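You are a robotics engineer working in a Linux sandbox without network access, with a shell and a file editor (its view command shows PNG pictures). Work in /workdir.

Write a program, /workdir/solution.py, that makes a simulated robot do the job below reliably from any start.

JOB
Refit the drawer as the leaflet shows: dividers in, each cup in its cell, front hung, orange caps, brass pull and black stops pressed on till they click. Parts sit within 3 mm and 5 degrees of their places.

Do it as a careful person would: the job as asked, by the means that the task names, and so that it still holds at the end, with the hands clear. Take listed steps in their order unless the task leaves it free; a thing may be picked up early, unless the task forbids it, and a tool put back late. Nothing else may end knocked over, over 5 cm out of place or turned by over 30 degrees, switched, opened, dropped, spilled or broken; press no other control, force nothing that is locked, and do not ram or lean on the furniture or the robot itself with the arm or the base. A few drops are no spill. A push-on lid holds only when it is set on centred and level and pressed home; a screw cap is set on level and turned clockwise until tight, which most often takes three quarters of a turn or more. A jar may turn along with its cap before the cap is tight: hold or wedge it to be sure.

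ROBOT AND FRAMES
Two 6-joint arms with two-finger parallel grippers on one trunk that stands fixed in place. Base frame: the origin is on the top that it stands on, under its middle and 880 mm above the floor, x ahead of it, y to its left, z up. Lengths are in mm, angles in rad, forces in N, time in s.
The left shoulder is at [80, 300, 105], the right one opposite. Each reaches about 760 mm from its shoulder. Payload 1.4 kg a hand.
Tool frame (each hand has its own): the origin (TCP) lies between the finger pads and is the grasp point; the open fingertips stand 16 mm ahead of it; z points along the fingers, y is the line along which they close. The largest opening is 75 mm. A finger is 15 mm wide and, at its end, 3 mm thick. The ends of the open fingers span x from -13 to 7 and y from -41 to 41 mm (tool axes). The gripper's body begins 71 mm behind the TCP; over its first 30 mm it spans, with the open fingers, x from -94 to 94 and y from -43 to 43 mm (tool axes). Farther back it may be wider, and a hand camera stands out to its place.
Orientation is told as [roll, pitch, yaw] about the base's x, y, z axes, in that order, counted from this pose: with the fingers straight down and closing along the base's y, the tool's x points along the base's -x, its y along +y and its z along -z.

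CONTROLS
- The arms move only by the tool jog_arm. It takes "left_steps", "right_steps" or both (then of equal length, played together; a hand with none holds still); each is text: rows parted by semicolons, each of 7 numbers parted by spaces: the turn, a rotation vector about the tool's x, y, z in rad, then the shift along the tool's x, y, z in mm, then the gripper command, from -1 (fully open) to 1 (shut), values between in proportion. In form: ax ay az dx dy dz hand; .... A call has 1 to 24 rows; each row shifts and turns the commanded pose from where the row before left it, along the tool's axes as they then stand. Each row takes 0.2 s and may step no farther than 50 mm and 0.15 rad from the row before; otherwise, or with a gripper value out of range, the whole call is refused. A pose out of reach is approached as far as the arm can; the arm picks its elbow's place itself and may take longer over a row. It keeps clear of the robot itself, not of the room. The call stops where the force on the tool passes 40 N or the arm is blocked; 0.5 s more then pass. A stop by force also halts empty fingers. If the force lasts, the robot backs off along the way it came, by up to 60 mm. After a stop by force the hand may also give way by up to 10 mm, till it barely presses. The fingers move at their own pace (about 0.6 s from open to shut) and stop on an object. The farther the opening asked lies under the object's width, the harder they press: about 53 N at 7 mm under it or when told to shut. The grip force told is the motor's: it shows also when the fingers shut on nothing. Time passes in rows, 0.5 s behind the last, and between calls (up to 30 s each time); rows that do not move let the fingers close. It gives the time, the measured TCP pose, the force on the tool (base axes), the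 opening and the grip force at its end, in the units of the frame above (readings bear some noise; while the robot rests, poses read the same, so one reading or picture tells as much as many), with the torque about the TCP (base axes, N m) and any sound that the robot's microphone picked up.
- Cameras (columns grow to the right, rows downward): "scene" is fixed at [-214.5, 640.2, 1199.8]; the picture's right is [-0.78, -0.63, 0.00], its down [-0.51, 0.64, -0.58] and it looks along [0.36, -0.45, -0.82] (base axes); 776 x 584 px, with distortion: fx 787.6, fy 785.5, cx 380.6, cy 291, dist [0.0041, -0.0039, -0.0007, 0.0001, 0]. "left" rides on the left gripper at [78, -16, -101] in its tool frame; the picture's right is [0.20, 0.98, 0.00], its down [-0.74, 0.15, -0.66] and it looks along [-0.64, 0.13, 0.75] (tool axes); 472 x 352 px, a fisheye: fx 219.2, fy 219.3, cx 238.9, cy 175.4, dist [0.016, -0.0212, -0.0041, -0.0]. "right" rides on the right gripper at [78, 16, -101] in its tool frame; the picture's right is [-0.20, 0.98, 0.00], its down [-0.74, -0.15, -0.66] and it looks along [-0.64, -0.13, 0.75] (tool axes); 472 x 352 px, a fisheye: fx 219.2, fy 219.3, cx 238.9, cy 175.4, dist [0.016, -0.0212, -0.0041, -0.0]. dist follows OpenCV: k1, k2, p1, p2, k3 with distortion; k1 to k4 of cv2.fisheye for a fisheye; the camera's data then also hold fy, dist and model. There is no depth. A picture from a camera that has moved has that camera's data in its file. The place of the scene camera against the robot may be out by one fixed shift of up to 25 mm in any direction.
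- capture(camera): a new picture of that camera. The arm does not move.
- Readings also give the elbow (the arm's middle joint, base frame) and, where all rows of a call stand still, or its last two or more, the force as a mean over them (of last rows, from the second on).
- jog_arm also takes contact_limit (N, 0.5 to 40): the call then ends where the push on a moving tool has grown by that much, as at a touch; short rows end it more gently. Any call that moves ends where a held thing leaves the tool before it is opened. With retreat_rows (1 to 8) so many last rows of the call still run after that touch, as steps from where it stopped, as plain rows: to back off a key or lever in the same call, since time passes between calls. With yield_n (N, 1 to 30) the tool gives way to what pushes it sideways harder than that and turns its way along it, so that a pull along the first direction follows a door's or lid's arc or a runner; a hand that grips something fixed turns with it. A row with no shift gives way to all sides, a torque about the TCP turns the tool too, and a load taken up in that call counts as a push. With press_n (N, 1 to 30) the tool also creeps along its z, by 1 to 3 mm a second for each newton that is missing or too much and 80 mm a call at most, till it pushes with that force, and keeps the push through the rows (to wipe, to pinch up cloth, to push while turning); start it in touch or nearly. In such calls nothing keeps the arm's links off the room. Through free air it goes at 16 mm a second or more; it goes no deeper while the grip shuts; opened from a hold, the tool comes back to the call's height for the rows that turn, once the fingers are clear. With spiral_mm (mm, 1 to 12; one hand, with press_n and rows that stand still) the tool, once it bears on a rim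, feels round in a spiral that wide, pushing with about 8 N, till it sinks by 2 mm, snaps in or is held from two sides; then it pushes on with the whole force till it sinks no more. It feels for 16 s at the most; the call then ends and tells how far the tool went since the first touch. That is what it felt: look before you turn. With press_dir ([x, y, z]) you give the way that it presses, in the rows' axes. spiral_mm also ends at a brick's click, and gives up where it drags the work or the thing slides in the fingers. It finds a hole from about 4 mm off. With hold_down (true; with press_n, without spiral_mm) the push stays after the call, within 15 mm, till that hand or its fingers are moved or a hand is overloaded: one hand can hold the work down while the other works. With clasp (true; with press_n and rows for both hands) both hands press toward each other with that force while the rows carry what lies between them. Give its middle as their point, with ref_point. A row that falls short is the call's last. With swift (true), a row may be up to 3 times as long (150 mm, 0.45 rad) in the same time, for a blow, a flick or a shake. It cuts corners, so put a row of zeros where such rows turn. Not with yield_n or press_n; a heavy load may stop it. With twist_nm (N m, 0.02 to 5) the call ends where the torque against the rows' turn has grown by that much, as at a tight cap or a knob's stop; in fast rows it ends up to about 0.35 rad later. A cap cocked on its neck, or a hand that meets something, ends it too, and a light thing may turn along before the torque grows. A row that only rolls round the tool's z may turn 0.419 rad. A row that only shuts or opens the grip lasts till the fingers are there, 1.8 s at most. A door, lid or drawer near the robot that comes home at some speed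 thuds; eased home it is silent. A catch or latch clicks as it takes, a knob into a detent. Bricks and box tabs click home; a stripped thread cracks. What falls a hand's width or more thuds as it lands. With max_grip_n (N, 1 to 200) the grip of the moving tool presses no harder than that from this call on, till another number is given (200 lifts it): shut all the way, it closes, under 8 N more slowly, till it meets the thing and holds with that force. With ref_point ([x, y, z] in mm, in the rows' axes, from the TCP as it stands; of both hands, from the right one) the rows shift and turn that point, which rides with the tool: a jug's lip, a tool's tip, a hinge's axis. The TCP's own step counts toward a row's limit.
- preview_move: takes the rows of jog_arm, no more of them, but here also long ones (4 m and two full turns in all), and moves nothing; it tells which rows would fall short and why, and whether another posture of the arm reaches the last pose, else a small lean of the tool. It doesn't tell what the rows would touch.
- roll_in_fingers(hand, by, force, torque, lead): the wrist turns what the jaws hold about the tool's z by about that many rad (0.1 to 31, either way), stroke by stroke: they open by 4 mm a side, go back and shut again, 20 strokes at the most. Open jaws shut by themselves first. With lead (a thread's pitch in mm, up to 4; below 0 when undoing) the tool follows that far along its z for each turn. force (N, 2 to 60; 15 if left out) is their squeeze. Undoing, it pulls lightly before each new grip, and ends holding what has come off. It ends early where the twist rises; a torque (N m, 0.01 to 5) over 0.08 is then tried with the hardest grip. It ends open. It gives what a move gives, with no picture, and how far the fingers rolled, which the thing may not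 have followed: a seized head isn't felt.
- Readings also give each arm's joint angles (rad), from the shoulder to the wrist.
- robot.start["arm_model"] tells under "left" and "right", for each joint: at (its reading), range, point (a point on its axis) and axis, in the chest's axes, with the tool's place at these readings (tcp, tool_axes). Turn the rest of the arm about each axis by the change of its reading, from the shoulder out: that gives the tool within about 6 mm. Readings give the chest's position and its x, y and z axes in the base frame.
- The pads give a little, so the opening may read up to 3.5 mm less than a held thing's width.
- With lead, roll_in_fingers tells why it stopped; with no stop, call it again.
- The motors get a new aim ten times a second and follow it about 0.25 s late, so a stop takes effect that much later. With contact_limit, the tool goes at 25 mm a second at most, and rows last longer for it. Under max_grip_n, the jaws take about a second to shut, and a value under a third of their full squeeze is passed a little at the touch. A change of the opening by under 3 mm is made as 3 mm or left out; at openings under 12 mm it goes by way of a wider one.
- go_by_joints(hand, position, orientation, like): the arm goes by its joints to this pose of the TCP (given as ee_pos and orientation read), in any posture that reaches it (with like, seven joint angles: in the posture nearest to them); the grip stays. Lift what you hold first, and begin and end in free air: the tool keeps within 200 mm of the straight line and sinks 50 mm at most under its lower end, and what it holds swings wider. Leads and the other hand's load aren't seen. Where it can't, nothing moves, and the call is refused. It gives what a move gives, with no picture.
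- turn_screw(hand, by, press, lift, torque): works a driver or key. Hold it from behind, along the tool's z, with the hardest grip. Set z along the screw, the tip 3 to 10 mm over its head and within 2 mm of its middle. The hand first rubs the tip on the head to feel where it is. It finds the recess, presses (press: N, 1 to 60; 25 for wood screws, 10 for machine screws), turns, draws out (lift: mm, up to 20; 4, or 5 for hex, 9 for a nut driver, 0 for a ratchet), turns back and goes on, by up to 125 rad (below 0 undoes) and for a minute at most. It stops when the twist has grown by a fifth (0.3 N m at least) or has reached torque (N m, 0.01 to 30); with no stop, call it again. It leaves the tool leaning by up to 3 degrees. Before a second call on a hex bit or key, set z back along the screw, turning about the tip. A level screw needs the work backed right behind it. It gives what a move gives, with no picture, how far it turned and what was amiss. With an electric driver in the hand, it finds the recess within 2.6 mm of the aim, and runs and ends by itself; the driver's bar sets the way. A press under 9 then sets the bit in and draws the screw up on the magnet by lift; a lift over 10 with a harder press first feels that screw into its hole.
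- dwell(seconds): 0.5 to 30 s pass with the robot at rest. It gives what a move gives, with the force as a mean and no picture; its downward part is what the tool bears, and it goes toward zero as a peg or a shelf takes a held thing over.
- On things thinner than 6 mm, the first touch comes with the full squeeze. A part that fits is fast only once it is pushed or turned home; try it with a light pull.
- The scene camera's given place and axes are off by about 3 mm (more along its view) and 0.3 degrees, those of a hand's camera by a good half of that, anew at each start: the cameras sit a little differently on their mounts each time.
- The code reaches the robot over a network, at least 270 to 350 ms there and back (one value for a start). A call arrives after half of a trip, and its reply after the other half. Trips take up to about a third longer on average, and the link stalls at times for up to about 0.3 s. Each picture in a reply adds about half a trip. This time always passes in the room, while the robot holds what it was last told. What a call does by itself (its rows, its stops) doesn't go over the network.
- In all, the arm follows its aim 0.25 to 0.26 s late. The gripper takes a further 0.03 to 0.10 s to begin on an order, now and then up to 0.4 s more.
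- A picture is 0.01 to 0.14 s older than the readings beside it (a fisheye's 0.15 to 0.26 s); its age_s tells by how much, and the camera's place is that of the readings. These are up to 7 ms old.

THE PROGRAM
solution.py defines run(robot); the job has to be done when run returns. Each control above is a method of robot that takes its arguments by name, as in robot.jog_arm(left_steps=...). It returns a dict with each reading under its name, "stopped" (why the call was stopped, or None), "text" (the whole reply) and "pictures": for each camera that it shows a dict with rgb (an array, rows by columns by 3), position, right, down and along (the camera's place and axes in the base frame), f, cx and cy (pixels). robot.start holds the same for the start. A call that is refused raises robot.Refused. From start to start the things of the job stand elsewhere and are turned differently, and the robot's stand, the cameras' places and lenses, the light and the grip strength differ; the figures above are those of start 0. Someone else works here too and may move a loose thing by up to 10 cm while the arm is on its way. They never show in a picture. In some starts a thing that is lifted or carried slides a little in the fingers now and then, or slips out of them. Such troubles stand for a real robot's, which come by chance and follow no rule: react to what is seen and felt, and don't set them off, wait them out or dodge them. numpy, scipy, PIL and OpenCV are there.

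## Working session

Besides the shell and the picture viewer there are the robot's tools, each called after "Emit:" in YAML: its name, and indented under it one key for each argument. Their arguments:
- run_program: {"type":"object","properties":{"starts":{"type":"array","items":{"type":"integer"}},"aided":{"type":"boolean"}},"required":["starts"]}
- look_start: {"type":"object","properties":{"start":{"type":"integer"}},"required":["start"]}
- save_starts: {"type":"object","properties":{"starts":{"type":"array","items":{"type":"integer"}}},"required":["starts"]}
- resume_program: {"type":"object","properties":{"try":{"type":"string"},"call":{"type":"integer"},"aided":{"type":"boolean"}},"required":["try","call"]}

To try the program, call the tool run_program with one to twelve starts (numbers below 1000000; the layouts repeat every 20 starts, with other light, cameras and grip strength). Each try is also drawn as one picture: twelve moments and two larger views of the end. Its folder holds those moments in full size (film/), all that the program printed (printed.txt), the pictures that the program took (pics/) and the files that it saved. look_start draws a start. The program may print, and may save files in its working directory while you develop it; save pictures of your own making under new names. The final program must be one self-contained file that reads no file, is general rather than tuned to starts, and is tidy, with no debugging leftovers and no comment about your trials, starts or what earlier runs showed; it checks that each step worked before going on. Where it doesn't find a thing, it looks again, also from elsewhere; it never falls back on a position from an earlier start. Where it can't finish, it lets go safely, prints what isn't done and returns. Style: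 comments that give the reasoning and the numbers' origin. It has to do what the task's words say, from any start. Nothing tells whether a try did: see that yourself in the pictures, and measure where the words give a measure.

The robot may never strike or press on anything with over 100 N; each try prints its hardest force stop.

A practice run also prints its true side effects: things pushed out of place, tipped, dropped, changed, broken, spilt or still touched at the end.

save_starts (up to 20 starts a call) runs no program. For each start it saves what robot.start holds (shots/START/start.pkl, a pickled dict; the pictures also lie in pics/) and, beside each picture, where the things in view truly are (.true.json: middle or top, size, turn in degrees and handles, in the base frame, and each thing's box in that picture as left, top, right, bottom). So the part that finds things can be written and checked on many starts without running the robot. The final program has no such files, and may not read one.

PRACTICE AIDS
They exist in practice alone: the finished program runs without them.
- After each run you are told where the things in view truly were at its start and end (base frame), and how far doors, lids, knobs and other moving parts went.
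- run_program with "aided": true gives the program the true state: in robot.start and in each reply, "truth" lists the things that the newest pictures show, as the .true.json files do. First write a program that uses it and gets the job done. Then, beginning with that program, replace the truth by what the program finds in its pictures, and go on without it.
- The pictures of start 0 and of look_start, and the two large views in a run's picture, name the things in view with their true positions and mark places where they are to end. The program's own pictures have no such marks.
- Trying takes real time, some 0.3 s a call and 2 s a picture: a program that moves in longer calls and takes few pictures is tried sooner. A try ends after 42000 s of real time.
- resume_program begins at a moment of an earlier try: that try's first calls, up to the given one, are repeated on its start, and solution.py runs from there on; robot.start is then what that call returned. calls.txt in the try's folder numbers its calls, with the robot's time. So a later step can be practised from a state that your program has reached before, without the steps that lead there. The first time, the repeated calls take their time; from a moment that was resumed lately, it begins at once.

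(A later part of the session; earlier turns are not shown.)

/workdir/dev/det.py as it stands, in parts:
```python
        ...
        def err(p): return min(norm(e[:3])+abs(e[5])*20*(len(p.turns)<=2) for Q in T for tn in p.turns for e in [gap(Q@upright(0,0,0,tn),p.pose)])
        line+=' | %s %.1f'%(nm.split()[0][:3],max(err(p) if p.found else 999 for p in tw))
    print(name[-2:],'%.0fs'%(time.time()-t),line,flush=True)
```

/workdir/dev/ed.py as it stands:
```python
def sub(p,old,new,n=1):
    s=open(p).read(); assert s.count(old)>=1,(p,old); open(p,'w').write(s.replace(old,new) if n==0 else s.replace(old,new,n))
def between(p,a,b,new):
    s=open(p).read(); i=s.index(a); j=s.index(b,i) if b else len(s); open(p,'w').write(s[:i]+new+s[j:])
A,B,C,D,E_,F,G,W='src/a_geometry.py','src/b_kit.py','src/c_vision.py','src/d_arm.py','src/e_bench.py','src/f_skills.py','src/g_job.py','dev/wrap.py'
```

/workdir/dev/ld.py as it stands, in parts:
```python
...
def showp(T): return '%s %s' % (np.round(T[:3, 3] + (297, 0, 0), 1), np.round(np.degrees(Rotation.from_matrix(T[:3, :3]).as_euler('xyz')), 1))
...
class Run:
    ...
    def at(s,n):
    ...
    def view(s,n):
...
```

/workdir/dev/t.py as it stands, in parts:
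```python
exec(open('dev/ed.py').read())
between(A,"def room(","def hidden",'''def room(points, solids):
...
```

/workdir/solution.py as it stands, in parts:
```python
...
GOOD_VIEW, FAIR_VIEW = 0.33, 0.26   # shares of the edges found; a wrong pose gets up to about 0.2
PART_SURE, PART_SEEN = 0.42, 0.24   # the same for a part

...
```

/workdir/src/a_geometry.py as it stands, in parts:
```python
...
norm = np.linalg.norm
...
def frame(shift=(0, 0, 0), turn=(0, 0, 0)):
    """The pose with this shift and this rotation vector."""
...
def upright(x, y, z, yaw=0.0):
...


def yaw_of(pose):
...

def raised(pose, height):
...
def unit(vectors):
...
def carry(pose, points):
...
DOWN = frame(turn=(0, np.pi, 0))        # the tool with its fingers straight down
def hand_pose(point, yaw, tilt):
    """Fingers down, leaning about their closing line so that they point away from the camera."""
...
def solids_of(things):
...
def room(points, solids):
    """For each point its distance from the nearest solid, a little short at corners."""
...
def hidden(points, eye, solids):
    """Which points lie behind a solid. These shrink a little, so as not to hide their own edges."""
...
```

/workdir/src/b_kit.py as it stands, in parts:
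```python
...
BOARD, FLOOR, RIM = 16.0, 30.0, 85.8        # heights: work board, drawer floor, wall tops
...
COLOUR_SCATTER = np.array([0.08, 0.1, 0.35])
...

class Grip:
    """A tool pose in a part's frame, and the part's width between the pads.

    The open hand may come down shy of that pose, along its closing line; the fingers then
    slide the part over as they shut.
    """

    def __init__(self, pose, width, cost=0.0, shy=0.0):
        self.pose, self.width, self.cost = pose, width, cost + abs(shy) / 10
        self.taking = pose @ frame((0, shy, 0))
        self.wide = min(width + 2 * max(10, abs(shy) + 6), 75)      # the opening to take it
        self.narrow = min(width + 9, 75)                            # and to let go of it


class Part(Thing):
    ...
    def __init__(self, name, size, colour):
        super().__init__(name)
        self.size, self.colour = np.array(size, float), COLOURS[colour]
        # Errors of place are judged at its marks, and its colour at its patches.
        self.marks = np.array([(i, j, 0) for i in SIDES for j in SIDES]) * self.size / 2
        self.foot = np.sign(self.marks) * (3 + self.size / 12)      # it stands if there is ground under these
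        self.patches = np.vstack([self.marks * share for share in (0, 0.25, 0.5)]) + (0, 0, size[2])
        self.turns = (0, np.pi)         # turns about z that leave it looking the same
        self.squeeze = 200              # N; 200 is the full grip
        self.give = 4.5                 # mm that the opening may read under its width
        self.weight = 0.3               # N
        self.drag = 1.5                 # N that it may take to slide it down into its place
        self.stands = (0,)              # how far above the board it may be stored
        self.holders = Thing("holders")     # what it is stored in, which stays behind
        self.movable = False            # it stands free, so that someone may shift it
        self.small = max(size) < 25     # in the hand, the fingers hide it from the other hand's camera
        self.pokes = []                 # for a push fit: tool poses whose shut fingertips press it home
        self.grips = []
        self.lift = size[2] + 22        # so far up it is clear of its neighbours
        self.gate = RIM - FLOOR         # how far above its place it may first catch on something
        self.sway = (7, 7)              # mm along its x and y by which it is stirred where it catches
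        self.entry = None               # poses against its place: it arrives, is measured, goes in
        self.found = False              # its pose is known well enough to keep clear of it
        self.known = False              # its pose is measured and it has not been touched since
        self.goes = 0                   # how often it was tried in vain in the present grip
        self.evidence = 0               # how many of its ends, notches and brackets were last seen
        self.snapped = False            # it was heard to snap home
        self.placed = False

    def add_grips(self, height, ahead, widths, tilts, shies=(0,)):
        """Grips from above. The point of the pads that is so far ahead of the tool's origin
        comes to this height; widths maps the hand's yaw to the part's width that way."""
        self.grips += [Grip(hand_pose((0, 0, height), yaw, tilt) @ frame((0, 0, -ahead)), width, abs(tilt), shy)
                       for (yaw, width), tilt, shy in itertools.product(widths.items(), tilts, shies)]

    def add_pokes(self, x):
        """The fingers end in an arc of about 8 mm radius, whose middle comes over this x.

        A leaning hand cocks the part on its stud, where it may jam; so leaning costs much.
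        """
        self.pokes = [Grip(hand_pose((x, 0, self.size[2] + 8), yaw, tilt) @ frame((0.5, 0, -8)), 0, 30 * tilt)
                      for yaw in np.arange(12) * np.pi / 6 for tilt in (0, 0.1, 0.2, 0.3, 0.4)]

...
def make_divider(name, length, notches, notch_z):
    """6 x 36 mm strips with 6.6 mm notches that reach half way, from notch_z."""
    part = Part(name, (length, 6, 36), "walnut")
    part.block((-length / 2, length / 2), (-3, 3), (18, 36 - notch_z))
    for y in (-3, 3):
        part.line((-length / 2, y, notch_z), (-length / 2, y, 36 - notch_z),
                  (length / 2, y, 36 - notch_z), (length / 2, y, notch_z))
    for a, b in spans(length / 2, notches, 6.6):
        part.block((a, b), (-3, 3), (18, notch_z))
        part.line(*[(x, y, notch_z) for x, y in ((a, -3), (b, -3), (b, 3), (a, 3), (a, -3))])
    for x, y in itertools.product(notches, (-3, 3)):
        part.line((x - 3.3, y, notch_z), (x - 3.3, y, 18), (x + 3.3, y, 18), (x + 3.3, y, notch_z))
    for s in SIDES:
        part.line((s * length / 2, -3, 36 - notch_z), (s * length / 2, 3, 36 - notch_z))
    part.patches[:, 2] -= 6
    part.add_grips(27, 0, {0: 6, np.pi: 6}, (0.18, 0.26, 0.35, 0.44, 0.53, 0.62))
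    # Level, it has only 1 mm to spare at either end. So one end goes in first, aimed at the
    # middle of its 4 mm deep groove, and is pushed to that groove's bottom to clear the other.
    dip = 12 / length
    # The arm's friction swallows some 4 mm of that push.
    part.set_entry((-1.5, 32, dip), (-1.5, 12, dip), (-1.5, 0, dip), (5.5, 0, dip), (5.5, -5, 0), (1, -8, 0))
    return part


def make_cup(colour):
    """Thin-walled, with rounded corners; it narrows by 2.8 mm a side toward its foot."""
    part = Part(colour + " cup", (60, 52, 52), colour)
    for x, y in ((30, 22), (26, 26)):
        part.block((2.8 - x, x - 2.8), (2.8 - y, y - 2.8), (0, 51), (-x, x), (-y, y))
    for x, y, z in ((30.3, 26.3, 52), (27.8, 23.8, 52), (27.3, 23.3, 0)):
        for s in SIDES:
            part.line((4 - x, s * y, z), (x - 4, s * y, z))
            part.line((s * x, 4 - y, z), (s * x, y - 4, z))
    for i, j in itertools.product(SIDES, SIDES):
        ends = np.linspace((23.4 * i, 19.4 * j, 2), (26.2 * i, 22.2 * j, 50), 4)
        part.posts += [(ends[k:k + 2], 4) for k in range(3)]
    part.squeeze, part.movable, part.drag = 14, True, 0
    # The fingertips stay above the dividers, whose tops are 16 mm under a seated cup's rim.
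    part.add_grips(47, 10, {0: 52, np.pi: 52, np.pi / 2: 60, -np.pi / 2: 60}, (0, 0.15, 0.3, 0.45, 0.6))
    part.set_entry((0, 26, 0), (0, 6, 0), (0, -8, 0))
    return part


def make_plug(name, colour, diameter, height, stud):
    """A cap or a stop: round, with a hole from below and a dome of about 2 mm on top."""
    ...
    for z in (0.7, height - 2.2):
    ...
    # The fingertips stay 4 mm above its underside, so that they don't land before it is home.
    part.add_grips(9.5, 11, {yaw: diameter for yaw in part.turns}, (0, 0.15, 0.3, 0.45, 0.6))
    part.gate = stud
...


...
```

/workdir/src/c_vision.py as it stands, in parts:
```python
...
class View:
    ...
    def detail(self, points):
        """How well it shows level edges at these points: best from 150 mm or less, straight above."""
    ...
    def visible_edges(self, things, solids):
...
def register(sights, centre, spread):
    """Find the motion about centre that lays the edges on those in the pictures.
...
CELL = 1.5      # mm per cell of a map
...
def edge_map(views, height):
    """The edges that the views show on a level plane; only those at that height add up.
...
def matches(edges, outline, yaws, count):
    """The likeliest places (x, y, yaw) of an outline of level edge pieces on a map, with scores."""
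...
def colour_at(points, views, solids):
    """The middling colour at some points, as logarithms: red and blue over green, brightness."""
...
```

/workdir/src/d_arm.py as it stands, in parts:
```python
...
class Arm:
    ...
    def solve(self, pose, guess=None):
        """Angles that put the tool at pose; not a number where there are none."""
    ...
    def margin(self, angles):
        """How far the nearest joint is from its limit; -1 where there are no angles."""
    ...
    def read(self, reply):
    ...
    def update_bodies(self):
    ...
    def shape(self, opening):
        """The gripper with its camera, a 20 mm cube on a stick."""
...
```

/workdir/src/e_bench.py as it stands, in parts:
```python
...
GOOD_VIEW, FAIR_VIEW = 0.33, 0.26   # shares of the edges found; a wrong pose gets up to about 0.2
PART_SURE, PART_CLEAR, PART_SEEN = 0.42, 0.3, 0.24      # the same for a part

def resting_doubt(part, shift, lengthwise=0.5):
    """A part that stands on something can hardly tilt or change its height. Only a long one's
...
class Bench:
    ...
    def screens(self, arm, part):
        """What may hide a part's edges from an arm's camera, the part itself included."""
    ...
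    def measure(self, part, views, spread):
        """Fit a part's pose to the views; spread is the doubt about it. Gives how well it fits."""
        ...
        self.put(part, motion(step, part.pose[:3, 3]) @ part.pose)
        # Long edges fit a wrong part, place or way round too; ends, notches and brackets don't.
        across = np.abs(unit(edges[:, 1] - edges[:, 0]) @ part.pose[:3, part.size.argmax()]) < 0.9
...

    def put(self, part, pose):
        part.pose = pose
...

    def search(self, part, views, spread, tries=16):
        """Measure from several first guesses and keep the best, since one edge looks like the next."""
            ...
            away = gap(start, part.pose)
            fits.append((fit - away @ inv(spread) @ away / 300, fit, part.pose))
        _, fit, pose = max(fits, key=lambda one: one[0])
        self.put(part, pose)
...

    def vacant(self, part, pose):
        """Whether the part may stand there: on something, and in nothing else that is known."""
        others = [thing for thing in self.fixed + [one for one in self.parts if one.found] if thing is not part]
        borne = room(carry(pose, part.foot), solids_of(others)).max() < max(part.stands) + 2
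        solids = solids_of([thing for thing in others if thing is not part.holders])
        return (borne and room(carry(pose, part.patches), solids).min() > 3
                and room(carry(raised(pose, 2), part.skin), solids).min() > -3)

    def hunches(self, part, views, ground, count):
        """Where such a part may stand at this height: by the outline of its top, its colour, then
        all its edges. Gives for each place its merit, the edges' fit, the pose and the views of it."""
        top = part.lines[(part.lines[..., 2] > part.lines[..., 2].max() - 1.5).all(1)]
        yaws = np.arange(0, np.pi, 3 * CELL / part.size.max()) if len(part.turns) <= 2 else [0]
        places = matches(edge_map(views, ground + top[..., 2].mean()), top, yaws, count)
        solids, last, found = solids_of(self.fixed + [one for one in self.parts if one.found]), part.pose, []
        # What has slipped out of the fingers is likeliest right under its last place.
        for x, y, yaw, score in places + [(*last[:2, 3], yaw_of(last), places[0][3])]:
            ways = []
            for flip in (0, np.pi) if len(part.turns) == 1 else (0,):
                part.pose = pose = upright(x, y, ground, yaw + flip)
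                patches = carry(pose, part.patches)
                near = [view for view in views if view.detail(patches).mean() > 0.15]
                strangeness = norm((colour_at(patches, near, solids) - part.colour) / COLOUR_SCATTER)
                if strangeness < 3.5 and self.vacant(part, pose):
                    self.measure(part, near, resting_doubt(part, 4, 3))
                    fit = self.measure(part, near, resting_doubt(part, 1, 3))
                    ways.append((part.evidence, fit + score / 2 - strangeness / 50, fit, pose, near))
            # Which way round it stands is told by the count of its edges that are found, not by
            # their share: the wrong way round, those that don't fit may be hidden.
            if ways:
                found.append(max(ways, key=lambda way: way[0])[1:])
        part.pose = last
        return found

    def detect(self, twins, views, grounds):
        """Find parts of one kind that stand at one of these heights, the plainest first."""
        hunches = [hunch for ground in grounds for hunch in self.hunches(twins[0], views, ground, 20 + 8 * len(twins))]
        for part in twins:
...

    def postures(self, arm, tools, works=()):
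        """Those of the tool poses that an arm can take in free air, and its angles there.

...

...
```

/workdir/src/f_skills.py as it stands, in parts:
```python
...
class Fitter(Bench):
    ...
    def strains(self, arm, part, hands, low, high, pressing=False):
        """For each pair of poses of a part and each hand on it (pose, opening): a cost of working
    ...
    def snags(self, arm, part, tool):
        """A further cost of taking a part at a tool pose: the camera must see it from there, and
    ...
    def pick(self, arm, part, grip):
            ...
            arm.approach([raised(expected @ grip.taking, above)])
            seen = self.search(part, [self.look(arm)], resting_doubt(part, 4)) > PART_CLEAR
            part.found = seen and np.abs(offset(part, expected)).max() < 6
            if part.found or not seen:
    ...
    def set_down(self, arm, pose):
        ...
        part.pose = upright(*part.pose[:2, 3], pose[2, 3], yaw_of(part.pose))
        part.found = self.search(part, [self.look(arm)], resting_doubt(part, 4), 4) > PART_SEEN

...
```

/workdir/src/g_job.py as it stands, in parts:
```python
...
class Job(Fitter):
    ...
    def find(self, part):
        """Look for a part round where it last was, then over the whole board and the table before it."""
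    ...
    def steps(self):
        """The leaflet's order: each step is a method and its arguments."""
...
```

```bash
cd /workdir; cat > dev/t16.py <<'EOF'
# replay a find: t16.py RUN first last partindex x y yaw(deg)
exec(open('/workdir/dev/ld.py').read())
r=Run(sys.argv[1]); job=r.job; a,b=int(sys.argv[2]),int(sys.argv[3]); r.at(b)
for p,d in zip(job.parts,pickle.loads(r.states[1])['parts']):
    if d[4] is not None: p.holders.pose=d[4]; job.fixed.append(p.holders)
for arm in job.arms: arm.hand.pose=frame((0,0,5000)); arm.forearm.pose=frame((0,0,5000))
views=[r.view(n) for n in r.looks if a<=n<=b]; part=job.parts[int(sys.argv[4])]; part.found=part.known=False
for last in (upright(float(sys.argv[5])-297,float(sys.argv[6]),60,np.radians(float(sys.argv[7]))),upright(0,0,100)):
    part.pose=last; part.found=False; t=time.time()
    job.detect([part],views,[*BOARD+np.array(part.stands),0,FLOOR]); print(len(views),part.name,part.found,showp(part.pose),'%.0fs'%(time.time()-t))
EOF
export OMP_NUM_THREADS=1; (python3 dev/det.py 026_start75 026_start78 026_start85 > v/det1.txt 2>&1 &) ; python3 dev/t16.py 026_start78 547 558 0 352 -366 -12; python3 dev/t16.py 026_start78 558 569 0 352 -366 -12; python3 dev/t16.py 026_start78 628 639 0 352 -366 -12; python3 dev/t16.py 026_start78 501 512 0 336 -414 90; sleep 100; cat v/det1.txt
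```

```text
3 front True [ 350.  -366.    16.4] [ -0.    0.1 167.9] 18s
3 front True [ 349.8 -366.1   16.6] [ -0.2  -0.1 -12.3] 17s
3 front True [202.6  78.3  16. ] [-0.   0.   0.2] 14s
3 front True [387.3  36.2  15.9] [ -0.1   0.  179.8] 12s
3 front True [ 351.8 -365.8   16.2] [  0.2  -0.3 -11.9] 15s
3 front True [ 351.4 -366.    16.7] [ -0.1  -0.2 -12. ] 14s
3 front True [ 335.1 -411.2   16.7] [ 0.1 -0.1 89.8] 13s
3 front True [ 335.1 -411.3   16.7] [-0.  -0.  89.8] 14s
75 89s  | fro 1.8 | sho 0.5 | lon 0.1 | red 0.2 | blu 0.2 | yel 0.3 | whi 0.1 | bra 0.2 | ora 0.1 | bla 0.0
78 100s  | fro 1.7 | sho 0.1 | lon 0.4 | red 0.0 | blu 0.2 | yel 0.2 | whi 0.6 | bra 0.1 | ora 0.0 | bla 0.0
```

```bash
cd /workdir; cat v/det1.txt; python3 - <<'EOF'
exec(open('dev/ed.py').read())
between(E_,"    def vacant(","    def detect(",'''    def vacant(self, part, pose):
        """Whether the part may stand there: on something, and in nothing else that is known."""
        others = [thing for thing in self.fixed + [one for one in self.parts if one.found] if thing is not part]
        borne = room(carry(pose, part.foot), solids_of(others)).max() < max(part.stands) + 2
        solids = solids_of([thing for thing in others if thing is not part.holders])
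        edges = np.linspace(part.lines[:, 0], part.lines[:, 1], 5)
        return (borne and room(carry(pose, part.patches), solids).min() > 3
                and room(carry(raised(pose, 4), edges), solids).min() > -2.5)

    def hunches(self, part, views, ground, count):
        """Where such a part may stand at this height: by the outline of its top, its colour, then
        all its edges. Gives for each place its merit, the edges' fit, the pose and the views of it."""
        top = part.lines[(part.lines[..., 2] > part.lines[..., 2].max() - 1.5).all(1)]
        yaws = np.arange(0, np.pi, 3 * CELL / part.size.max()) if len(part.turns) <= 2 else [0]
        places = matches(edge_map(views, ground + top[..., 2].mean()), top, yaws, count)
        solids, last, found = solids_of(self.fixed + [one for one in self.parts if one.found]), part.pose, []
        # What has slipped out of the fingers is likeliest right under its last place.
        for x, y, yaw, score in places + [(*last[:2, 3], yaw_of(last), places[0][3])]:
            ways = []
            for flip in (0, np.pi) if len(part.turns) == 1 else (0,):
                part.pose = pose = upright(x, y, ground, yaw + flip)
                patches = carry(pose, part.patches)
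                near = [view for view in views if view.detail(patches).mean() > 0.15]
                strangeness = norm((colour_at(patches, near, solids) - part.colour) / COLOUR_SCATTER)
                if strangeness < 3.5 and self.vacant(part, pose):
                    self.measure(part, near, resting_doubt(part, 4, 3))
                    fit = self.measure(part, near, resting_doubt(part, 1, 3))
                    as_before = norm(carry(pose, part.marks) - carry(last, part.marks), axis=1).max() < 150
                    ways.append((as_before, part.evidence, fit + score / 2 - strangeness / 50, fit, pose, near))
            # Unless it stands much as before, which way round it stands is told by the count of its edges
            # that are found, not by their share: the wrong way round, those that don't fit may be hidden.
            if ways:
                found.append(max(ways, key=lambda way: way[:2])[2:])
        part.pose = last
        return found

''')
EOF
cat >> dev/ld.py <<'EOF'
def spy_search(job):
    f=job.search
    def g(part,*a,**k):
        fit=f(part,*a,**k); job.spied.append((part.name,fit,part.pose.copy())); return fit
    job.search=g; job.spied=[]
EOF
sed -i 's/^for last in/spy_search(job)\nfor last in/; s/%(time.time()-t))/%(time.time()-t),[(round(f,2),showp(P)) for _,f,P in job.spied]); job.spied=[]/' dev/t16.py
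sed -i "s/^    line=''/    line=''; spy_search(job)/; s/line+=' | %s %.1f'%(nm.split()\[0\]\[:3\],max(err(p) if p.found else 999 for p in tw))/line+=' | %s %.1f f%.2f'%(nm.split()[0][:3],max(err(p) if p.found else 999 for p in tw),min([f for _,f,P in job.spied for p in tw if (P==p.pose).all()]+[9]))/" dev/det.py
export OMP_NUM_THREADS=1; (python3 dev/det.py 026_start76 026_start79 026_start82 > v/det1.txt 2>&1 &) ; python3 dev/t16.py 026_start78 547 558 0 352 -366 -12; python3 dev/t16.py 026_start78 558 569 0 352 -366 -12; python3 dev/t16.py 026_start78 663 674 0 312 -347 -8; python3 dev/t16.py 026_start82 399 410 9 417 -248 0; sleep 150; cat v/det1.txt
```

```text
75 89s  | fro 1.8 | sho 0.5 | lon 0.1 | red 0.2 | blu 0.2 | yel 0.3 | whi 0.1 | bra 0.2 | ora 0.1 | bla 0.0
78 100s  | fro 1.7 | sho 0.1 | lon 0.4 | red 0.0 | blu 0.2 | yel 0.2 | whi 0.6 | bra 0.1 | ora 0.0 | bla 0.0
3 front True [ 349.9 -366.2   16.8] [ -0.   -0.2 -12.2] 20s [(np.float64(0.55), '[ 349.9 -366.2   16.8] [ -0.   -0.2 -12.2]'), (np.float64(0.55), '[ 349.9 -366.1   16.7] [ -0.1  -0.2 -12.2]'), (np.float64(0.55), '[ 349.9 -366.2   16.8] [ -0.1  -0.3 -12.2]'), (np.float64(0.54), '[ 349.9 -366.2   16.6] [  0.   -0.2 -12.1]'), (np.float64(0.54), '[ 349.7 -366.1   17.2] [  0.   -0.3 -12.1]')]
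3 front True [ 350.  -366.    16.4] [  0.    0.1 167.8] 22s [(np.float64(0.17), '[ 339.  -331.2   16.3] [ -0.1   0.  -12.3]'), (np.float64(0.3), '[ 346.7 -381.9   16.3] [ -0.1  -0.2 -12.2]'), (np.float64(0.32), '[ 350.  -366.    16.4] [  0.    0.1 167.8]'), (np.float64(0.32), '[ 350.  -366.    16.4] [ -0.    0.1 167.8]'), (np.float64(0.32), '[ 350.3 -366.    16. ] [ -0.1   0.1 167.9]')]
3 front False [ 352. -366.   60.] [  0.   0. -12.] 6s []
3 front False [297.   0. 100.] [0. 0. 0.] 4s []
3 front False [ 312. -347.   60.] [ 0.  0. -8.] 7s [(np.float64(0.21), '[161.4 -74.2  16. ] [  -0.    -0.1 -180. ]'), (np.float64(0.21), '[161.4 -74.2  15.2] [ -0.1  -0.1 180. ]'), (np.float64(0.18), '[ 167.7 -150.7   16. ] [ -0.1   0.5 179.7]'), (np.float64(0.17), '[161.5 -68.4  16. ] [  -0.   -0. -180.]')]
3 front False [297.   0. 100.] [0. 0. 0.] 7s [(np.float64(0.18), '[161.4 -94.3  16. ] [  -0.    -0.  -179.9]'), (np.float64(0.16), '[ 161.5 -117.9   16. ] [  -0.    -0.  -179.9]'), (np.float64(0.21), '[161.4 -74.2  16. ] [  -0.    -0.1 -180. ]'), (np.float64(0.21), '[160.8 -74.3  16.5] [   0.1   -0.4 -179.9]')]
3 yellow cup True [ 471.5 -258.8   15.7] [-0.  -0.  -0.7] 2s [(np.float64(0.45), '[ 471.5 -258.8   15.7] [-0.  -0.  -0.7]'), (np.float64(0.21), '[ 414.4 -246.8   15.9] [-0.  -0.   0.6]'), (np.float64(0.23), '[ 420.8 -250.    15.5] [ 0.   0.1 85.8]')]
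3 yellow cup True [ 471.4 -258.8   15.7] [ 0.   0.2 -0.6] 2s [(np.float64(0.46), '[ 471.4 -258.8   15.7] [ 0.   0.2 -0.6]'), (np.float64(0.19), '[ 420.9 -251.2   16. ] [ 0.   0.  90.1]')]
76 102s  | fro 1.3 f0.39 | sho 0.1 f0.49 | lon 0.4 f0.39 | red 0.0 f0.44 | blu 0.2 f0.39 | yel 0.6 f0.43 | whi 0.1 f0.39 | bra 0.4 f0.42 | ora 0.1 f0.51 | bla 0.9 f0.57
79 75s  | fro 1.6 f0.49 | sho 0.6 f0.49 | lon 0.3 f0.46 | red 0.3 f0.57 | blu 0.1 f0.56 | yel 0.2 f0.57 | whi 0.0 f0.50 | bra 0.1 f0.55 | ora 0.3 f0.58 | bla 0.0 f0.59
```

```bash
cd /workdir; cat v/det1.txt | tail -1; for r in runs/02[0356]*; do awk '/PICK/{p=1} /INSERT|SET_DOWN|SETBACK/{p=0} p&&/ search /&&/divider|pull/{for(i=1;i<=NF;i++) if($i=="fit") print $(i+1)}' $r/out.txt | sort -n | head -1; done | sort -n | tr '\n' ' '
```

```text
79 75s  | fro 1.6 f0.49 | sho 0.6 f0.49 | lon 0.3 f0.46 | red 0.3 f0.57 | blu 0.1 f0.56 | yel 0.2 f0.57 | whi 0.0 f0.50 | bra 0.1 f0.55 | ora 0.3 f0.58 | bla 0.0 f0.59
0.28 0.31 0.32 0.33 0.34 0.35 0.35 0.35 0.35 0.35 0.36 0.36 0.36 0.36 0.36 0.38 0.38 0.39 0.39 0.39 0.39 0.40 0.40 0.40 0.41 0.41 0.42 0.42 0.42 0.42 0.42 0.43 0.43 0.43 0.44 0.44 0.45 0.45 
```

```bash
cd /workdir; python3 - <<'EOF'
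exec(open('dev/ed.py').read())
sub(E_,"PART_SURE, PART_CLEAR, PART_SEEN = 0.42, 0.3, 0.24      # the same for a part","PART_SURE, PART_SEEN = 0.42, 0.24   # the same for a part")
sub(F,"> PART_CLEAR\n","> part.least_fit\n")
sub(F,"resting_doubt(part, 4), 4) > PART_SEEN","resting_doubt(part, 4), 4) > part.least_fit")
sub(B,"""        self.squeeze = 200  ""","""        self.least_fit = 0.3            # the share of its edges that must be found to believe in it
        self.squeeze = 200  """)
sub(B,"""    part.patches[:, 2] -= 6
""","""    part.patches[:, 2] -= 6
    part.least_fit = 0.24       # its lower edges are faint in the rack's shade
""")
between(E_,"        _, fit, pose = max(fits","    def vacant(",'''        _, fit, pose, part.evidence = max(fits, key=lambda one: one[0])
        self.put(part, pose)
        return fit

''')
sub(E_,"fit, part.pose))\n        _, fit","fit, part.pose, part.evidence))\n        _, fit")
between(E_,"    def hunches(","    def postures(",'''    def either_way(self, part, pose, views, tries):
        """Fit a standing part near pose. Which way round it stands is told by the count of its edges
        that are found, not by their share: the wrong way round, those that don't fit may be hidden."""
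        ways = []
        for flip in (0, np.pi) if len(part.turns) == 1 else (0,):
            part.pose = pose @ upright(0, 0, 0, flip)
            if not self.vacant(part, part.pose):
                continue
            if tries:
                fit = self.search(part, views, resting_doubt(part, 4, 3), tries)
            else:
                self.measure(part, views, resting_doubt(part, 4, 3))
                fit = self.measure(part, views, resting_doubt(part, 1, 3))
            ways.append((part.evidence, fit, part.pose))
        _, fit, part.pose = max(ways, key=lambda way: way[0], default=(0, 0, pose))
        return fit

    def hunches(self, part, views, ground, count):
        """Where such a part may stand at this height: by the outline of its top, its colour, then
        all its edges. Gives for each place its merit, the edges' fit, the pose and the views of it."""
        top = part.lines[(part.lines[..., 2] > part.lines[..., 2].max() - 1.5).all(1)]
        yaws = np.arange(0, np.pi, 3 * CELL / part.size.max()) if len(part.turns) <= 2 else [0]
        places = matches(edge_map(views, ground + top[..., 2].mean()), top, yaws, count)
        solids, last, hunches = solids_of(self.fixed + [one for one in self.parts if one.found]), part.pose, []
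        # What has slipped out of the fingers is likeliest right under its last place.
        for x, y, yaw, score in places + [(*last[:2, 3], yaw_of(last), places[0][3])]:
            pose = upright(x, y, ground, yaw)
            patches = carry(pose, part.patches)
            near = [view for view in views if view.detail(patches).mean() > 0.15]
            strangeness = norm((colour_at(patches, near, solids) - part.colour) / COLOUR_SCATTER)
            fit = strangeness < 3.5 and self.either_way(part, pose, near, 0)
            if fit:
                hunches.append((fit + score / 2 - strangeness / 50, fit, pose, near))
        part.pose = last
        return hunches

    def detect(self, twins, views, grounds):
        """Find parts of one kind that stand at one of these heights, the plainest first."""
        hunches = [hunch for ground in grounds for hunch in self.hunches(twins[0], views, ground, 20 + 8 * len(twins))]
        for part in twins:
            solids, finds = solids_of(self.fixed + [one for one in self.parts if one.found]), [(-np.inf, part.pose)]
            hunches = [hunch for hunch in hunches if room(carry(hunch[2], part.patches), solids).min() > 3]
            for merit, rough, pose, near in sorted(hunches, key=lambda hunch: -hunch[0])[:5]:
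                fit = self.either_way(part, pose, near, 6)
                if fit > part.least_fit and self.vacant(part, part.pose):
                    finds.append((merit - rough + fit, part.pose))
            part.pose = max(finds, key=lambda find: find[0])[1]
            part.found = part.known = len(finds) > 1

''')
EOF
export OMP_NUM_THREADS=1; (python3 dev/det.py 026_start74 026_start77 025_start70 > v/det1.txt 2>&1 &) ; sed -i 's/\[(round(f,2),showp(P)) for _,f,P in job.spied\]/[round(float(f),2) for _,f,P in job.spied]/' dev/t16.py; python3 dev/t16.py 026_start78 547 558 0 352 -366 -12; python3 dev/t16.py 026_start78 628 639 0 352 -366 -12; python3 dev/t16.py 026_start78 501 512 0 336 -414 90; sleep 160; cat v/det1.txt
```

```text
3 front True [ 350.1 -366.    16.4] [ -0.    0.1 167.8] 19s [0.14, 0.22, 0.55, 0.32, 0.32, 0.54, 0.32, 0.54, 0.15, 0.23]
3 front True [ 350.  -366.    16.4] [  0.    0.1 167.8] 16s [0.32, 0.22, 0.32, 0.54, 0.32, 0.55, 0.16, 0.17, 0.15, 0.22]
3 front True [ 351.6 -366.    15.9] [ -0.1   0.  -12. ] 8s [0.61, 0.33, 0.33, 0.62]
3 front True [ 351.5 -366.1   16.2] [ -0.2  -0.1 -12.1] 7s [0.33, 0.61]
3 front True [ 335.2 -411.2   16.8] [-0.2 -0.1 89.8] 18s [0.57, 0.36, 0.58, 0.36, 0.25, 0.21, 0.36, 0.3, 0.31, 0.23]
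3 front True [ 335.2 -411.4   16.8] [-0.3 -0.  89.8] 18s [0.58, 0.36, 0.26, 0.22, 0.26, 0.21, 0.23, 0.33, 0.23, 0.31]
74 84s  | fro 1.7 f0.50 | sho 0.4 f0.38 | lon 0.4 f0.34 | red 0.3 f0.62 | blu 0.1 f0.51 | yel 0.2 f0.58 | whi 0.3 f0.51 | bra 0.1 f0.58 | ora 0.2 f0.60 | bla 0.0 f0.66
77 82s  | fro 2.0 f0.43 | sho 0.4 f0.46 | lon 0.5 f0.45 | red 0.0 f0.51 | blu 0.2 f0.43 | yel 0.3 f0.50 | whi 0.0 f0.41 | bra 0.1 f0.48 | ora 0.2 f0.52 | bla 0.0 f0.59
70 78s  | fro 1.4 f0.50 | sho 0.5 f0.55 | lon 0.3 f0.52 | red 0.6 f0.57 | blu 0.2 f0.53 | yel 0.7 f0.58 | whi 0.4 f0.52 | bra 0.2 f0.55 | ora 0.2 f0.58 | bla 0.3 f0.65
```

```bash
cd /workdir; cat > dev/t17.py <<'EOF'
# flip evidence for front and pull at their true places
exec(open('/workdir/dev/ld.py').read())
def ev(job,part,pose,views):
    out=[]
    for flip in (0,np.pi):
        part.pose=pose@upright(0,0,0,flip); near=[v for v in views if v.detail(carry(part.pose,part.patches)).mean()>.15]
        job.measure(part,near,resting_doubt(part,2)); sp=resting_doubt(part,1); job.measure(part,near,sp)
        sights=[(v,v.visible_edges([part],job.screens(v.arm,part))) for v in near]
        edges=np.concatenate([x for _,x in sights]); step,_,m,t=register(sights,part.pose[:3,3],sp)
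        ac=np.abs(unit(edges[:,1]-edges[:,0])@part.pose[:3,part.size.argmax()])<.9
        out.append((m[ac].sum(),t[ac].sum(),m.sum(),t.sum()))
    (a,b,c,d),(e,f,g,h)=out
    return '%.0f/%.0f vs %.0f/%.0f d25 %.1f all25 %.1f'%(a,b,e,f,a-e-.25*(b-f),c-g-.25*(d-h))
for name in sys.argv[1:]:
    r=Run(name); job=r.job; views=[r.view(n) for n in list(r.looks)[:14]]
    st=pickle.loads(r.states[1])['parts']
    for a in job.arms: a.hand.pose=frame((0,0,5000)); a.forearm.pose=frame((0,0,5000))
    print(name[-2:],'front',ev(job,job.parts[0],st[0][0],views),'| pull',ev(job,job.parts[11],st[11][0],views),flush=True)
    if name.endswith('78'): print('   slip',ev(job,job.parts[0],upright(53,-366,16,np.radians(-12)),[r.view(n) for n in r.looks if 547<=n<=558]))
EOF
OMP_NUM_THREADS=1 python3 dev/t17.py $(ls runs | grep ^026)
```

```text
74 front 47/100 vs 12/54 d25 23.5 all25 33.4 | pull 32/55 vs 23/55 d25 8.2 all25 8.2
75 front 46/99 vs 20/76 d25 19.4 all25 31.2 | pull 25/45 vs 20/46 d25 5.5 all25 5.4
76 front 43/121 vs 12/67 d25 17.7 all25 25.9 | pull 21/52 vs 16/52 d25 5.5 all25 4.9
77 front 38/97 vs 16/68 d25 14.7 all25 28.4 | pull 23/46 vs 17/47 d25 6.4 all25 6.1
78 front 60/120 vs 21/72 d25 27.0 all25 36.4 | pull 30/51 vs 22/50 d25 7.9 all25 7.9
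   slip 20/37 vs 21/92 d25 12.3 all25 21.6
79 front 42/101 vs 20/71 d25 14.2 all25 18.8 | pull 31/54 vs 23/53 d25 8.0 all25 8.5
80 front 55/109 vs 20/76 d25 26.7 all25 27.2 | pull 31/53 vs 25/54 d25 5.8 all25 6.1
81 front 59/116 vs 21/63 d25 25.0 all25 36.4 | pull 33/59 vs 27/59 d25 6.6 all25 6.8
82 front 47/102 vs 20/58 d25 16.7 all25 26.2 | pull 33/62 vs 28/62 d25 5.6 all25 5.7
83 front 40/111 vs 18/63 d25 9.4 all25 18.0 | pull 21/51 vs 17/52 d25 5.0 all25 5.0
84 front 43/111 vs 18/74 d25 15.6 all25 22.4 | pull 26/52 vs 20/50 d25 5.7 all25 4.9
85 front 36/122 vs 13/75 d25 12.1 all25 20.2 | pull 26/58 vs 22/59 d25 4.6 all25 4.7
```

```bash
cd /workdir; python3 - <<'EOF'
exec(open('dev/ed.py').read())
between(E_,"        # Long edges fit a wrong part","    def put(",'''        # Of the edges that aren't there, less than a quarter seem to be found.
        part.evidence = matched.sum() - total.sum() / 4
        # Long edges fit a wrong part, place or way round too; ends, notches and brackets don't.
        across = np.abs(unit(edges[:, 1] - edges[:, 0]) @ part.pose[:3, part.size.argmax()]) < 0.9
        return (matched.sum() / (total.sum() + 0.5) + matched[across].sum() / (total[across].sum() + 1)) / 2

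''')
sub(E_,'''Which way round it stands is told by the count of its edges
        that are found, not by their share: the wrong way round, those that don't fit may be hidden."""''','''Which way round it stands is told by the evidence,
        not by the share of edges found: the wrong way round, those that don't fit may be hidden."""''')
sub(B,"# how many of its ends, notches and brackets were last seen","# how many more of its edges were last found than by chance")
EOF
cat > dev/t18.py <<'EOF'
import sys,pickle,glob,re
import numpy as np
for d in sorted(glob.glob('/workdir/runs/02[0-9]*')):
    try: txt=open(d+'/out.txt').read()
    except: continue
    first={}
    for m in re.finditer(r'\[(\d+) \d+s\] +(DETECT|FIND|PICK|RELEASE|=== STEP) ?(.*)',txt):
        n,k,rest=m.groups()
        if k=='PICK': last=rest; rel=False
        if k=='=== STEP': step=rest.split()[0]; rel=False; told=False; picks=0
        if k=='PICK': picks+=1
        if k=='RELEASE': rel=True
        if k=='DETECT' and step!='0' and picks==1 and not rel and not told and 'front' not in rest: print(d[-11:],step,rest[:70]); told=True
EOF
python3 dev/t18.py
```

```text
020_start49 12 orange cap [ 308.  -275.4   16.1] [ 0.4  0.2 21.7]
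020_start53 15 black stop [ 248.5 -307.2   15.2] [-0.2  0.3 -1.6]
023_start54 13 orange cap [ 251.  -213.7   16.2] [ -0.4  -0.1 -24.6]
023_start56 13 orange cap [ 250.1 -214.5   16.1] [-0.   0.   8.9]
023_start57 13 orange cap [ 250.6 -213.1   16.4] [  0.    0.1 -25.1]
023_start58 15 black stop [ 192.4 -213.1   15.3] [-0.1 -0.2 -3.9]
023_start60 13 orange cap [ 250.9 -214.    16.1] [0.  0.  0.3]
023_start61 8 red cup [ 312.6 -223.    16.9] [-0.  -0.  -0.5]
024_start55 15 black stop [ 192.7 -213.2   15.2] [-0.1 -0.   6.7]
025_start67 15 black stop [ 198.4 -200.    16. ] [ 0. -0. -0.]
025_start68 15 black stop [ 192.2 -213.2   16. ] [ 0. -0. -0.]
025_start69 9 yellow cup [ 401.6 -243.9   17.2] [ 0.6  0.1 -0.3]
026_start78 8 red cup [ 335.4 -357.5   15.9] [ 0.1 -0.2  0.2]
026_start82 9 yellow cup [ 471.7 -258.9   15.6] [ 0.   0.1 -0.2]
026_start85 7 blue cup [ 299.1 -200.    16.1] [ 0.  -0.   1.6]
```

```bash
cd /workdir; cat > dev/mc.py <<'EOF'
# which moved places have no grip?  mc.py RUN steps count
exec(open('/workdir/dev/ld.py').read())
r=Run(sys.argv[1]); job=r.job; r.at(10**6)
st=pickle.loads(r.states[1])['parts']
for p,d in zip(job.parts,st):
    p.pose=d[0].copy(); p.found=p.known=True; p.placed=False; p.holders.pose=d[0]; job.fixed.append(p.holders)
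for a in job.arms: a.home=a.solve(hand_pose((0, 300 * a.sign, 160), 0, 0.1)); a.angles=a.command=a.home; a.load=None; a.update_bodies()
job.plan=dict(blue=(68.5, 0), red=(0, 60), yellow=(0, -60), white=(-68.5, 0))
rng=np.random.default_rng(1); todo=eval(sys.argv[2])
for i,s in enumerate(job.steps()):
    if not i: continue
    _,part,goal=s; home=part.pose
    if i in todo:
        bad=[]; n=0
        while n<int(sys.argv[3]):
            a=rng.uniform(0,7); d=rng.uniform(20,100); part.pose=frame((d*np.cos(a),d*np.sin(a),0))@home; part.found=True
            others=solids_of([t for t in job.fixed+job.parts if t is not part and len(t.blocks)])
            pts=carry(raised(part.pose,2),np.linspace(part.lines[:,0],part.lines[:,1],3))
            if not job.vacant(part,part.pose) or room(pts,others).min()<.5: continue
            n+=1; best=[]
            for arm in job.arms:
                hands=[(g.taking,g.wide) for g in part.grips]
                c=job.strains(arm,part,hands,part.pose[None],raised(part.pose,part.lift)[None])[0]+[g.cost for g in part.grips]
                c+=[x<np.inf and job.snags(arm,part,part.pose@g.taking) for x,g in zip(c,part.grips)]
                best.append(c.min())
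            if min(best)>4: bad.append((np.round(part.pose[:2,3]+(297,0)).astype(int).tolist(),round(float(min(best)),1)))
        print(i,part.name,showp(home),'bad %d/%d'%(len(bad),n),sorted(bad),flush=True)
    part.pose=goal; part.placed=True
EOF
export OMP_NUM_THREADS=1; python3 dev/mc.py 026_start82 '(7,8,9,10,12,13,15,16)' 100
```

```text
7 blue cup [ 315.3 -226.7   16.1] [ 0.  -0.   0.2] bad 7/100 [([338, -256], inf), ([343, -256], inf), ([348, -252], inf), ([349, -257], inf), ([349, -253], inf), ([349, -252], inf), ([350, -261], inf)]
8 red cup [ 315.1 -309.3   16.1] [ 0.1 -0.1 -0.1] bad 1/100 [([345, -358], inf)]
9 yellow cup [ 406.5 -243.7   16. ] [-0. -0. -0.] bad 36/100 [([384, -203], inf), ([392, -208], inf), ([404, -277], inf), ([405, -276], inf), ([405, -269], inf), ([411, -268], inf), ([415, -262], inf), ([416, -266], inf), ([419, -260], inf), ([421, -259], inf), ([422, -270], inf), ([423, -258], inf), ([431, -251], inf), ([431, -251], inf), ([433, -268], inf), ([434, -250], inf), ([434, -240], inf), ([437, -253], inf), ([437, -238], inf), ([439, -248], inf), ([442, -261], inf), ([452, -254], inf), ([459, -266], inf), ([476, -238], inf), ([477, -236], inf), ([481, -252], inf), ([482, -228], inf), ([487, -227], inf), ([490, -227], inf), ([493, -270], inf), ([493, -268], inf), ([496, -238], inf), ([497, -258], inf), ([497, -226], inf), ([498, -236], inf), ([501, -253], inf)]
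10 white cup [ 406.7 -324.9   16.4] [-0.   0.   0.2] bad 11/100 [([436, -359], inf), ([443, -365], inf), ([443, -264], inf), ([444, -238], inf), ([452, -328], inf), ([460, -253], inf), ([462, -255], inf), ([463, -357], inf), ([464, -348], inf), ([471, -362], inf), ([480, -260], inf)]
12 orange cap [ 249.8 -213.1   16.1] [-0. -0.  0.] bad 20/100 [([153, -190], inf), ([176, -248], inf), ([177, -245], 13.2), ([184, -194], 5.7), ([194, -189], inf), ([197, -194], 11.0), ([213, -193], 12.2), ([256, -185], inf), ([256, -183], inf), ([263, -185], inf), ([276, -183], inf), ([284, -183], inf), ([293, -172], inf), ([296, -178], inf), ([297, -174], inf), ([306, -177], inf), ([313, -176], inf), ([315, -185], inf), ([319, -173], inf), ([321, -174], inf)]
13 orange cap [ 249.8 -259.2   16.6] [ 0. -0.  0.] bad 6/100 [([178, -245], 5.4), ([213, -194], 11.1), ([213, -185], inf), ([275, -174], inf), ([287, -170], inf), ([289, -177], inf)]
15 black stop [ 211.8 -208.9   16. ] [ 0. -0. -0.] bad 15/100 [([154, -176], inf), ([154, -139], 13.1), ([156, -136], inf), ([160, -189], 4.6), ([166, -293], 4.1), ([186, -199], 10.4), ([187, -190], inf), ([200, -183], inf), ([248, -184], inf), ([253, -186], 5.0), ([270, -179], inf), ([285, -181], inf), ([285, -181], inf), ([290, -175], inf), ([293, -174], inf)]
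16 black stop [ 249.9 -306.3   16. ] [ 0. -0. -0.] bad 1/100 [([170, -278], 5.9)]
```

```bash
cd /workdir; python3 - <<'EOF'
exec(open('dev/ed.py').read())
sub(B,"-np.pi / 2: 60}, (0, 0.15, 0.3, 0.45, 0.6))","-np.pi / 2: 60}, LEANS)")
sub(B,"for yaw in part.turns}, (0, 0.15, 0.3, 0.45, 0.6))","for yaw in part.turns}, LEANS)")
sub(B,"def make_cup(colour):","""# Loose parts may be shifted close to the drawer or the leaflet, where only a leaning hand has room.
LEANS = (-0.6, -0.3, 0, 0.15, 0.3, 0.45, 0.6, 0.85)


def make_cup(colour):""")
EOF
sed -i 's/room(pts,others).min()<.5/room(pts,others).min()<7/' dev/mc.py; export OMP_NUM_THREADS=1; python3 dev/mc.py 026_start82 '(7,8,9,10,12,13,15,16)' 100
```

```text
Still running in the background as job /tmp/bash_jobs.1000/29a10a624ac1 (pid 10101).
```

```bash
cd /workdir; kill -- -$(cat /tmp/bash_jobs.1000/29a10a624ac1/pid); sed -i 's/pts=carry(raised(part.pose,2)/pts=carry(raised(part.pose,8)/' dev/mc.py; export OMP_NUM_THREADS=1; timeout 500 python3 dev/mc.py 026_start82 '(7,8,9,10,12,13,15,16)' 100
```

```text
7 blue cup [ 315.3 -226.7   16.1] [ 0.  -0.   0.2] bad 2/100 [([341, -251], inf), ([341, -244], inf)]
8 red cup [ 315.1 -309.3   16.1] [ 0.1 -0.1 -0.1] bad 0/100 []
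9 yellow cup [ 406.5 -243.7   16. ] [-0. -0. -0.] bad 23/100 [([423, -269], inf), ([429, -265], inf), ([433, -270], inf), ([434, -253], inf), ([437, -249], inf), ([437, -248], inf), ([440, -257], inf), ([441, -256], 4.2), ([444, -248], inf), ([445, -261], inf), ([445, -257], inf), ([445, -256], inf), ([446, -248], inf), ([446, -245], inf), ([454, -255], inf), ([461, -262], inf), ([463, -247], inf), ([474, -254], inf), ([481, -262], inf), ([484, -238], inf), ([485, -234], inf), ([494, -241], inf), ([497, -269], inf)]
10 white cup [ 406.7 -324.9   16.4] [-0.   0.   0.2] bad 3/100 [([412, -366], 5.0), ([436, -249], inf), ([468, -327], inf)]
12 orange cap [ 249.8 -213.1   16.1] [-0. -0.  0.] bad 4/100 [([166, -195], 5.0), ([237, -195], 13.1), ([283, -178], inf), ([318, -179], 4.4)]
13 orange cap [ 249.8 -259.2   16.6] [ 0. -0.  0.] bad 0/100 []
15 black stop [ 211.8 -208.9   16. ] [ 0. -0. -0.] bad 0/100 []
16 black stop [ 249.9 -306.3   16. ] [ 0. -0. -0.] bad 0/100 []
```

```bash
cd /workdir; cat > dev/mc2.py <<'EOF'
exec(open('/workdir/dev/mc.py').read().split('rng=')[0])
k=int(sys.argv[2])
for i,s in enumerate(job.steps()):
    if not i: continue
    _,part,goal=s
    if i==k: break
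    part.pose=goal; part.placed=True
arm=job.right
for x,y in eval(sys.argv[3]):
    part.pose=upright(x-297,y,16); print(x,y); line=''
    for g in part.grips:
        T=part.pose@g.taking; q=arm.solve(np.array([T,raised(T,part.lift)])); m=arm.margin(q).min()
        if m<-.2: continue
        pts=carry(T,arm.shape(g.wide).skin); cl={t.name:room(pts,t.solids()).min() for t in job.fixed+job.parts if t is not part and len(t.blocks)}
        w=min(cl,key=cl.get); e=np.round(np.degrees(Rotation.from_matrix((T@DOWN)[:3,:3]).as_euler('xyz')))
        line+=' [%d,%d m%.2f %s %.0f]'%(e[2],-e[1],m,w[:5],cl[w])
    print(line)
EOF
python3 dev/mc2.py 026_start82 9 '((434,-253),(474,-254),(497,-269))'
```

```text
434 -253
 [0,0 m-0.12 leafl -5] [0,9 m0.13 leafl -5] [0,17 m0.36 leafl -3] [0,26 m0.57 leafl -5] [0,34 m0.79 leafl -4] [0,49 m0.72 leafl -0] [90,-17 m-0.08 leafl -4] [90,0 m-0.01 leafl -3] [90,9 m0.02 leafl -4] [90,17 m0.03 leafl -5] [-90,-17 m0.06 white 7] [-90,0 m0.02 white 15]
474 -254
 [0,9 m-0.00 leafl -5] [0,17 m0.29 leafl -3] [0,26 m0.54 leafl -4] [0,34 m0.77 leafl -5] [0,49 m0.86 leafl -4] [90,0 m-0.14 leafl -3] [90,9 m-0.11 leafl -2] [90,17 m-0.09 leafl 1] [-90,-17 m-0.04 leafl -3] [-90,0 m-0.09 leafl -4]
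497 -269
 [0,17 m0.23 leafl -2] [0,26 m0.50 leafl -1] [0,34 m0.76 leafl -2] [0,49 m0.94 leafl -2]
```

```bash
cd /workdir; cp src/b_kit.py /tmp/b_kit.py; python3 - <<'EOF'
exec(open('dev/ed.py').read())
between(B,"class Grip:","        self.wide =",'''class Grip:
    """A tool pose in a part's frame, and the part's width between the pads.

    The open hand may come down shy of that pose along its closing line, or cant toward it;
    the fingers then slide or tip the part over as they shut.
    """

    def __init__(self, pose, width, cost=0.0, shy=0.0, cant=0.0):
        self.pose, self.width, self.cost = pose, width, cost + abs(shy) / 10 + 10 * abs(cant)
        self.taking = pose @ frame((0, shy, 0), (cant, 0, 0))
''')
between(B,"    def add_grips(","    def add_pokes",'''    def add_grips(self, height, ahead, widths, tilts, shies=(0,), cants=(0,)):
        """Grips from above. The point of the pads that is so far ahead of the tool's origin
        comes to this height; widths maps the hand's yaw to the part's width that way."""
        for (yaw, width), tilt, shy, cant in itertools.product(widths.items(), tilts, shies, cants):
            pose = hand_pose((0, 0, height), yaw, tilt) @ frame((0, 0, -ahead))
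            self.grips.append(Grip(pose, width, abs(tilt), shy, cant))

''')
sub(B,"-np.pi / 2: 60}, LEANS)","-np.pi / 2: 60}, LEANS, cants=(0, -0.15, 0.15))")
EOF
export OMP_NUM_THREADS=1; timeout 500 python3 dev/mc.py 026_start82 '(7,9,10)' 100;  python3 dev/mc2.py 026_start82 9 '((474,-254),)'
```

```text
7 blue cup [ 315.3 -226.7   16.1] [ 0.  -0.   0.2] bad 2/100 [([341, -251], inf), ([341, -244], inf)]
9 yellow cup [ 406.5 -243.7   16. ] [-0. -0. -0.] bad 4/100 [([488, -235], inf), ([494, -236], inf), ([494, -230], inf), ([498, -236], inf)]
10 white cup [ 406.7 -324.9   16.4] [-0.   0.   0.2] bad 0/100 []
474 -254
 [0,9 m-0.00 leafl -5] [0,9 m0.03 leafl -5] [0,9 m-0.05 leafl -5] [0,17 m0.29 leafl -3] [0,17 m0.31 leafl -4] [0,17 m0.25 leafl -5] [0,26 m0.54 leafl -4] [0,26 m0.56 leafl -4] [0,26 m0.50 leafl -4] [0,34 m0.77 leafl -5] [0,34 m0.79 leafl -5] [0,34 m0.74 leafl -5] [0,49 m0.86 leafl -4] [0,49 m0.85 leafl -3] [0,49 m0.89 leafl -4] [90,0 m-0.14 leafl -3] [90,0 m0.14 leafl -2] [90,9 m-0.11 leafl -2] [90,9 m0.17 leafl -5] [90,17 m-0.09 leafl 1] [90,17 m0.19 leafl -1] [90,26 m0.20 leafl -4] [-90,-34 m0.24 white -12] [-90,-17 m-0.04 leafl -3] [-90,-17 m0.22 white 1] [-90,0 m-0.09 leafl -4] [-90,0 m0.17 leafl -4]
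```

```bash
cd /workdir; for r in 74 79 83 77 80; do echo "--- $r"; grep -n "SETBACK" runs/026_start$r/out.txt | sed -E 's/ +/ /g' | cut -c1-150; done; grep -B14 -m1 "held up" runs/026_start79/out.txt | sed -E 's/ +/ /g' | cut -c1-200
```

```text
--- 74
765:[826 1576s] SETBACK the left arm is held up
838:[899 1716s] SETBACK the black stop does not go in
913:[967 1862s] SETBACK the left arm stopped: stopped in row 5 (left hand): the arm was blocked (hand on something outside); the commanded pose is now
--- 79
572:[614 1203s] SETBACK the orange cap is not where it was
758:[819 1618s] SETBACK the left arm stopped: stopped in row 3 (left hand): the force on the tool passed its limit at 41 N (the readings are from afte
764:[829 1644s] SETBACK the left arm is held up
771:[841 1672s] SETBACK the left arm is held up
779:[853 1713s] SETBACK the left arm is held up
787:[865 1756s] SETBACK the left arm is held up
814:[904 1860s] SETBACK the fingers do not come down over the black stop
--- 83
666:[705 1390s] SETBACK the fingers do not come down over the brass pull
--- 77
696:[734 1390s] SETBACK the right arm stopped: no reach
--- 80
634:[671 1274s] SETBACK the right arm stopped: no reach
[810 1590s] look r [0.48] 1 innov [ 0.64 0.49 -0.82 0.08 -0.03 1.1 ]
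[810 1590s] search black stop 1 fit 0.64 moved [ 0.71 -0.29 -0.01 0.1 0. -0. ] at [118.3 42.7 -0. ] [ -0. -0. 118.]
[811 1590s] route r to [ 294.2 -300.5 156. ] [ 0.2 -5.7 -0.1] ok
[814 1601s] grip left black stop pick [118.4 44.3 20.4] [ -0. -8.6 -92. ] w 18 place [403.4 121.4 106.2] [ 0. -8.6 -60. ] final
[814 1601s] PICK black stop
[815 1603s] opening l 38 -> 38.0
[816 1603s] route l to [118.4 44.3 50. ] [ -0. -8.6 -92. ] ok
[819 1618s] <jog_arm> stopped in row 3 (left hand): the force on the tool passed its limit at 41 N (the readings are from after the stop); the commanded pose is now the measured one stopped in row 3 (
[819 1618s] SETBACK the left arm stopped: stopped in row 3 (left hand): the force on the tool passed its limit at 41 N (the readings are from after the stop); the commanded pose is now the measured on
[821 1621s] route l to [294. 299.9 159.2] [-0.3 -6.3 0. ] ok
[824 1628s] grip left black stop pick [118.4 44.3 20.4] [ -0. -8.6 -92. ] w 18 place [403.4 121.4 106.2] [ 0. -8.6 -60. ] final
[824 1628s] PICK black stop
[825 1630s] opening l 38 -> 38.0
[826 1630s] route l to [118.4 44.3 50. ] [ -0. -8.6 -92. ] ok
[829 1644s] SETBACK the left arm is held up
```

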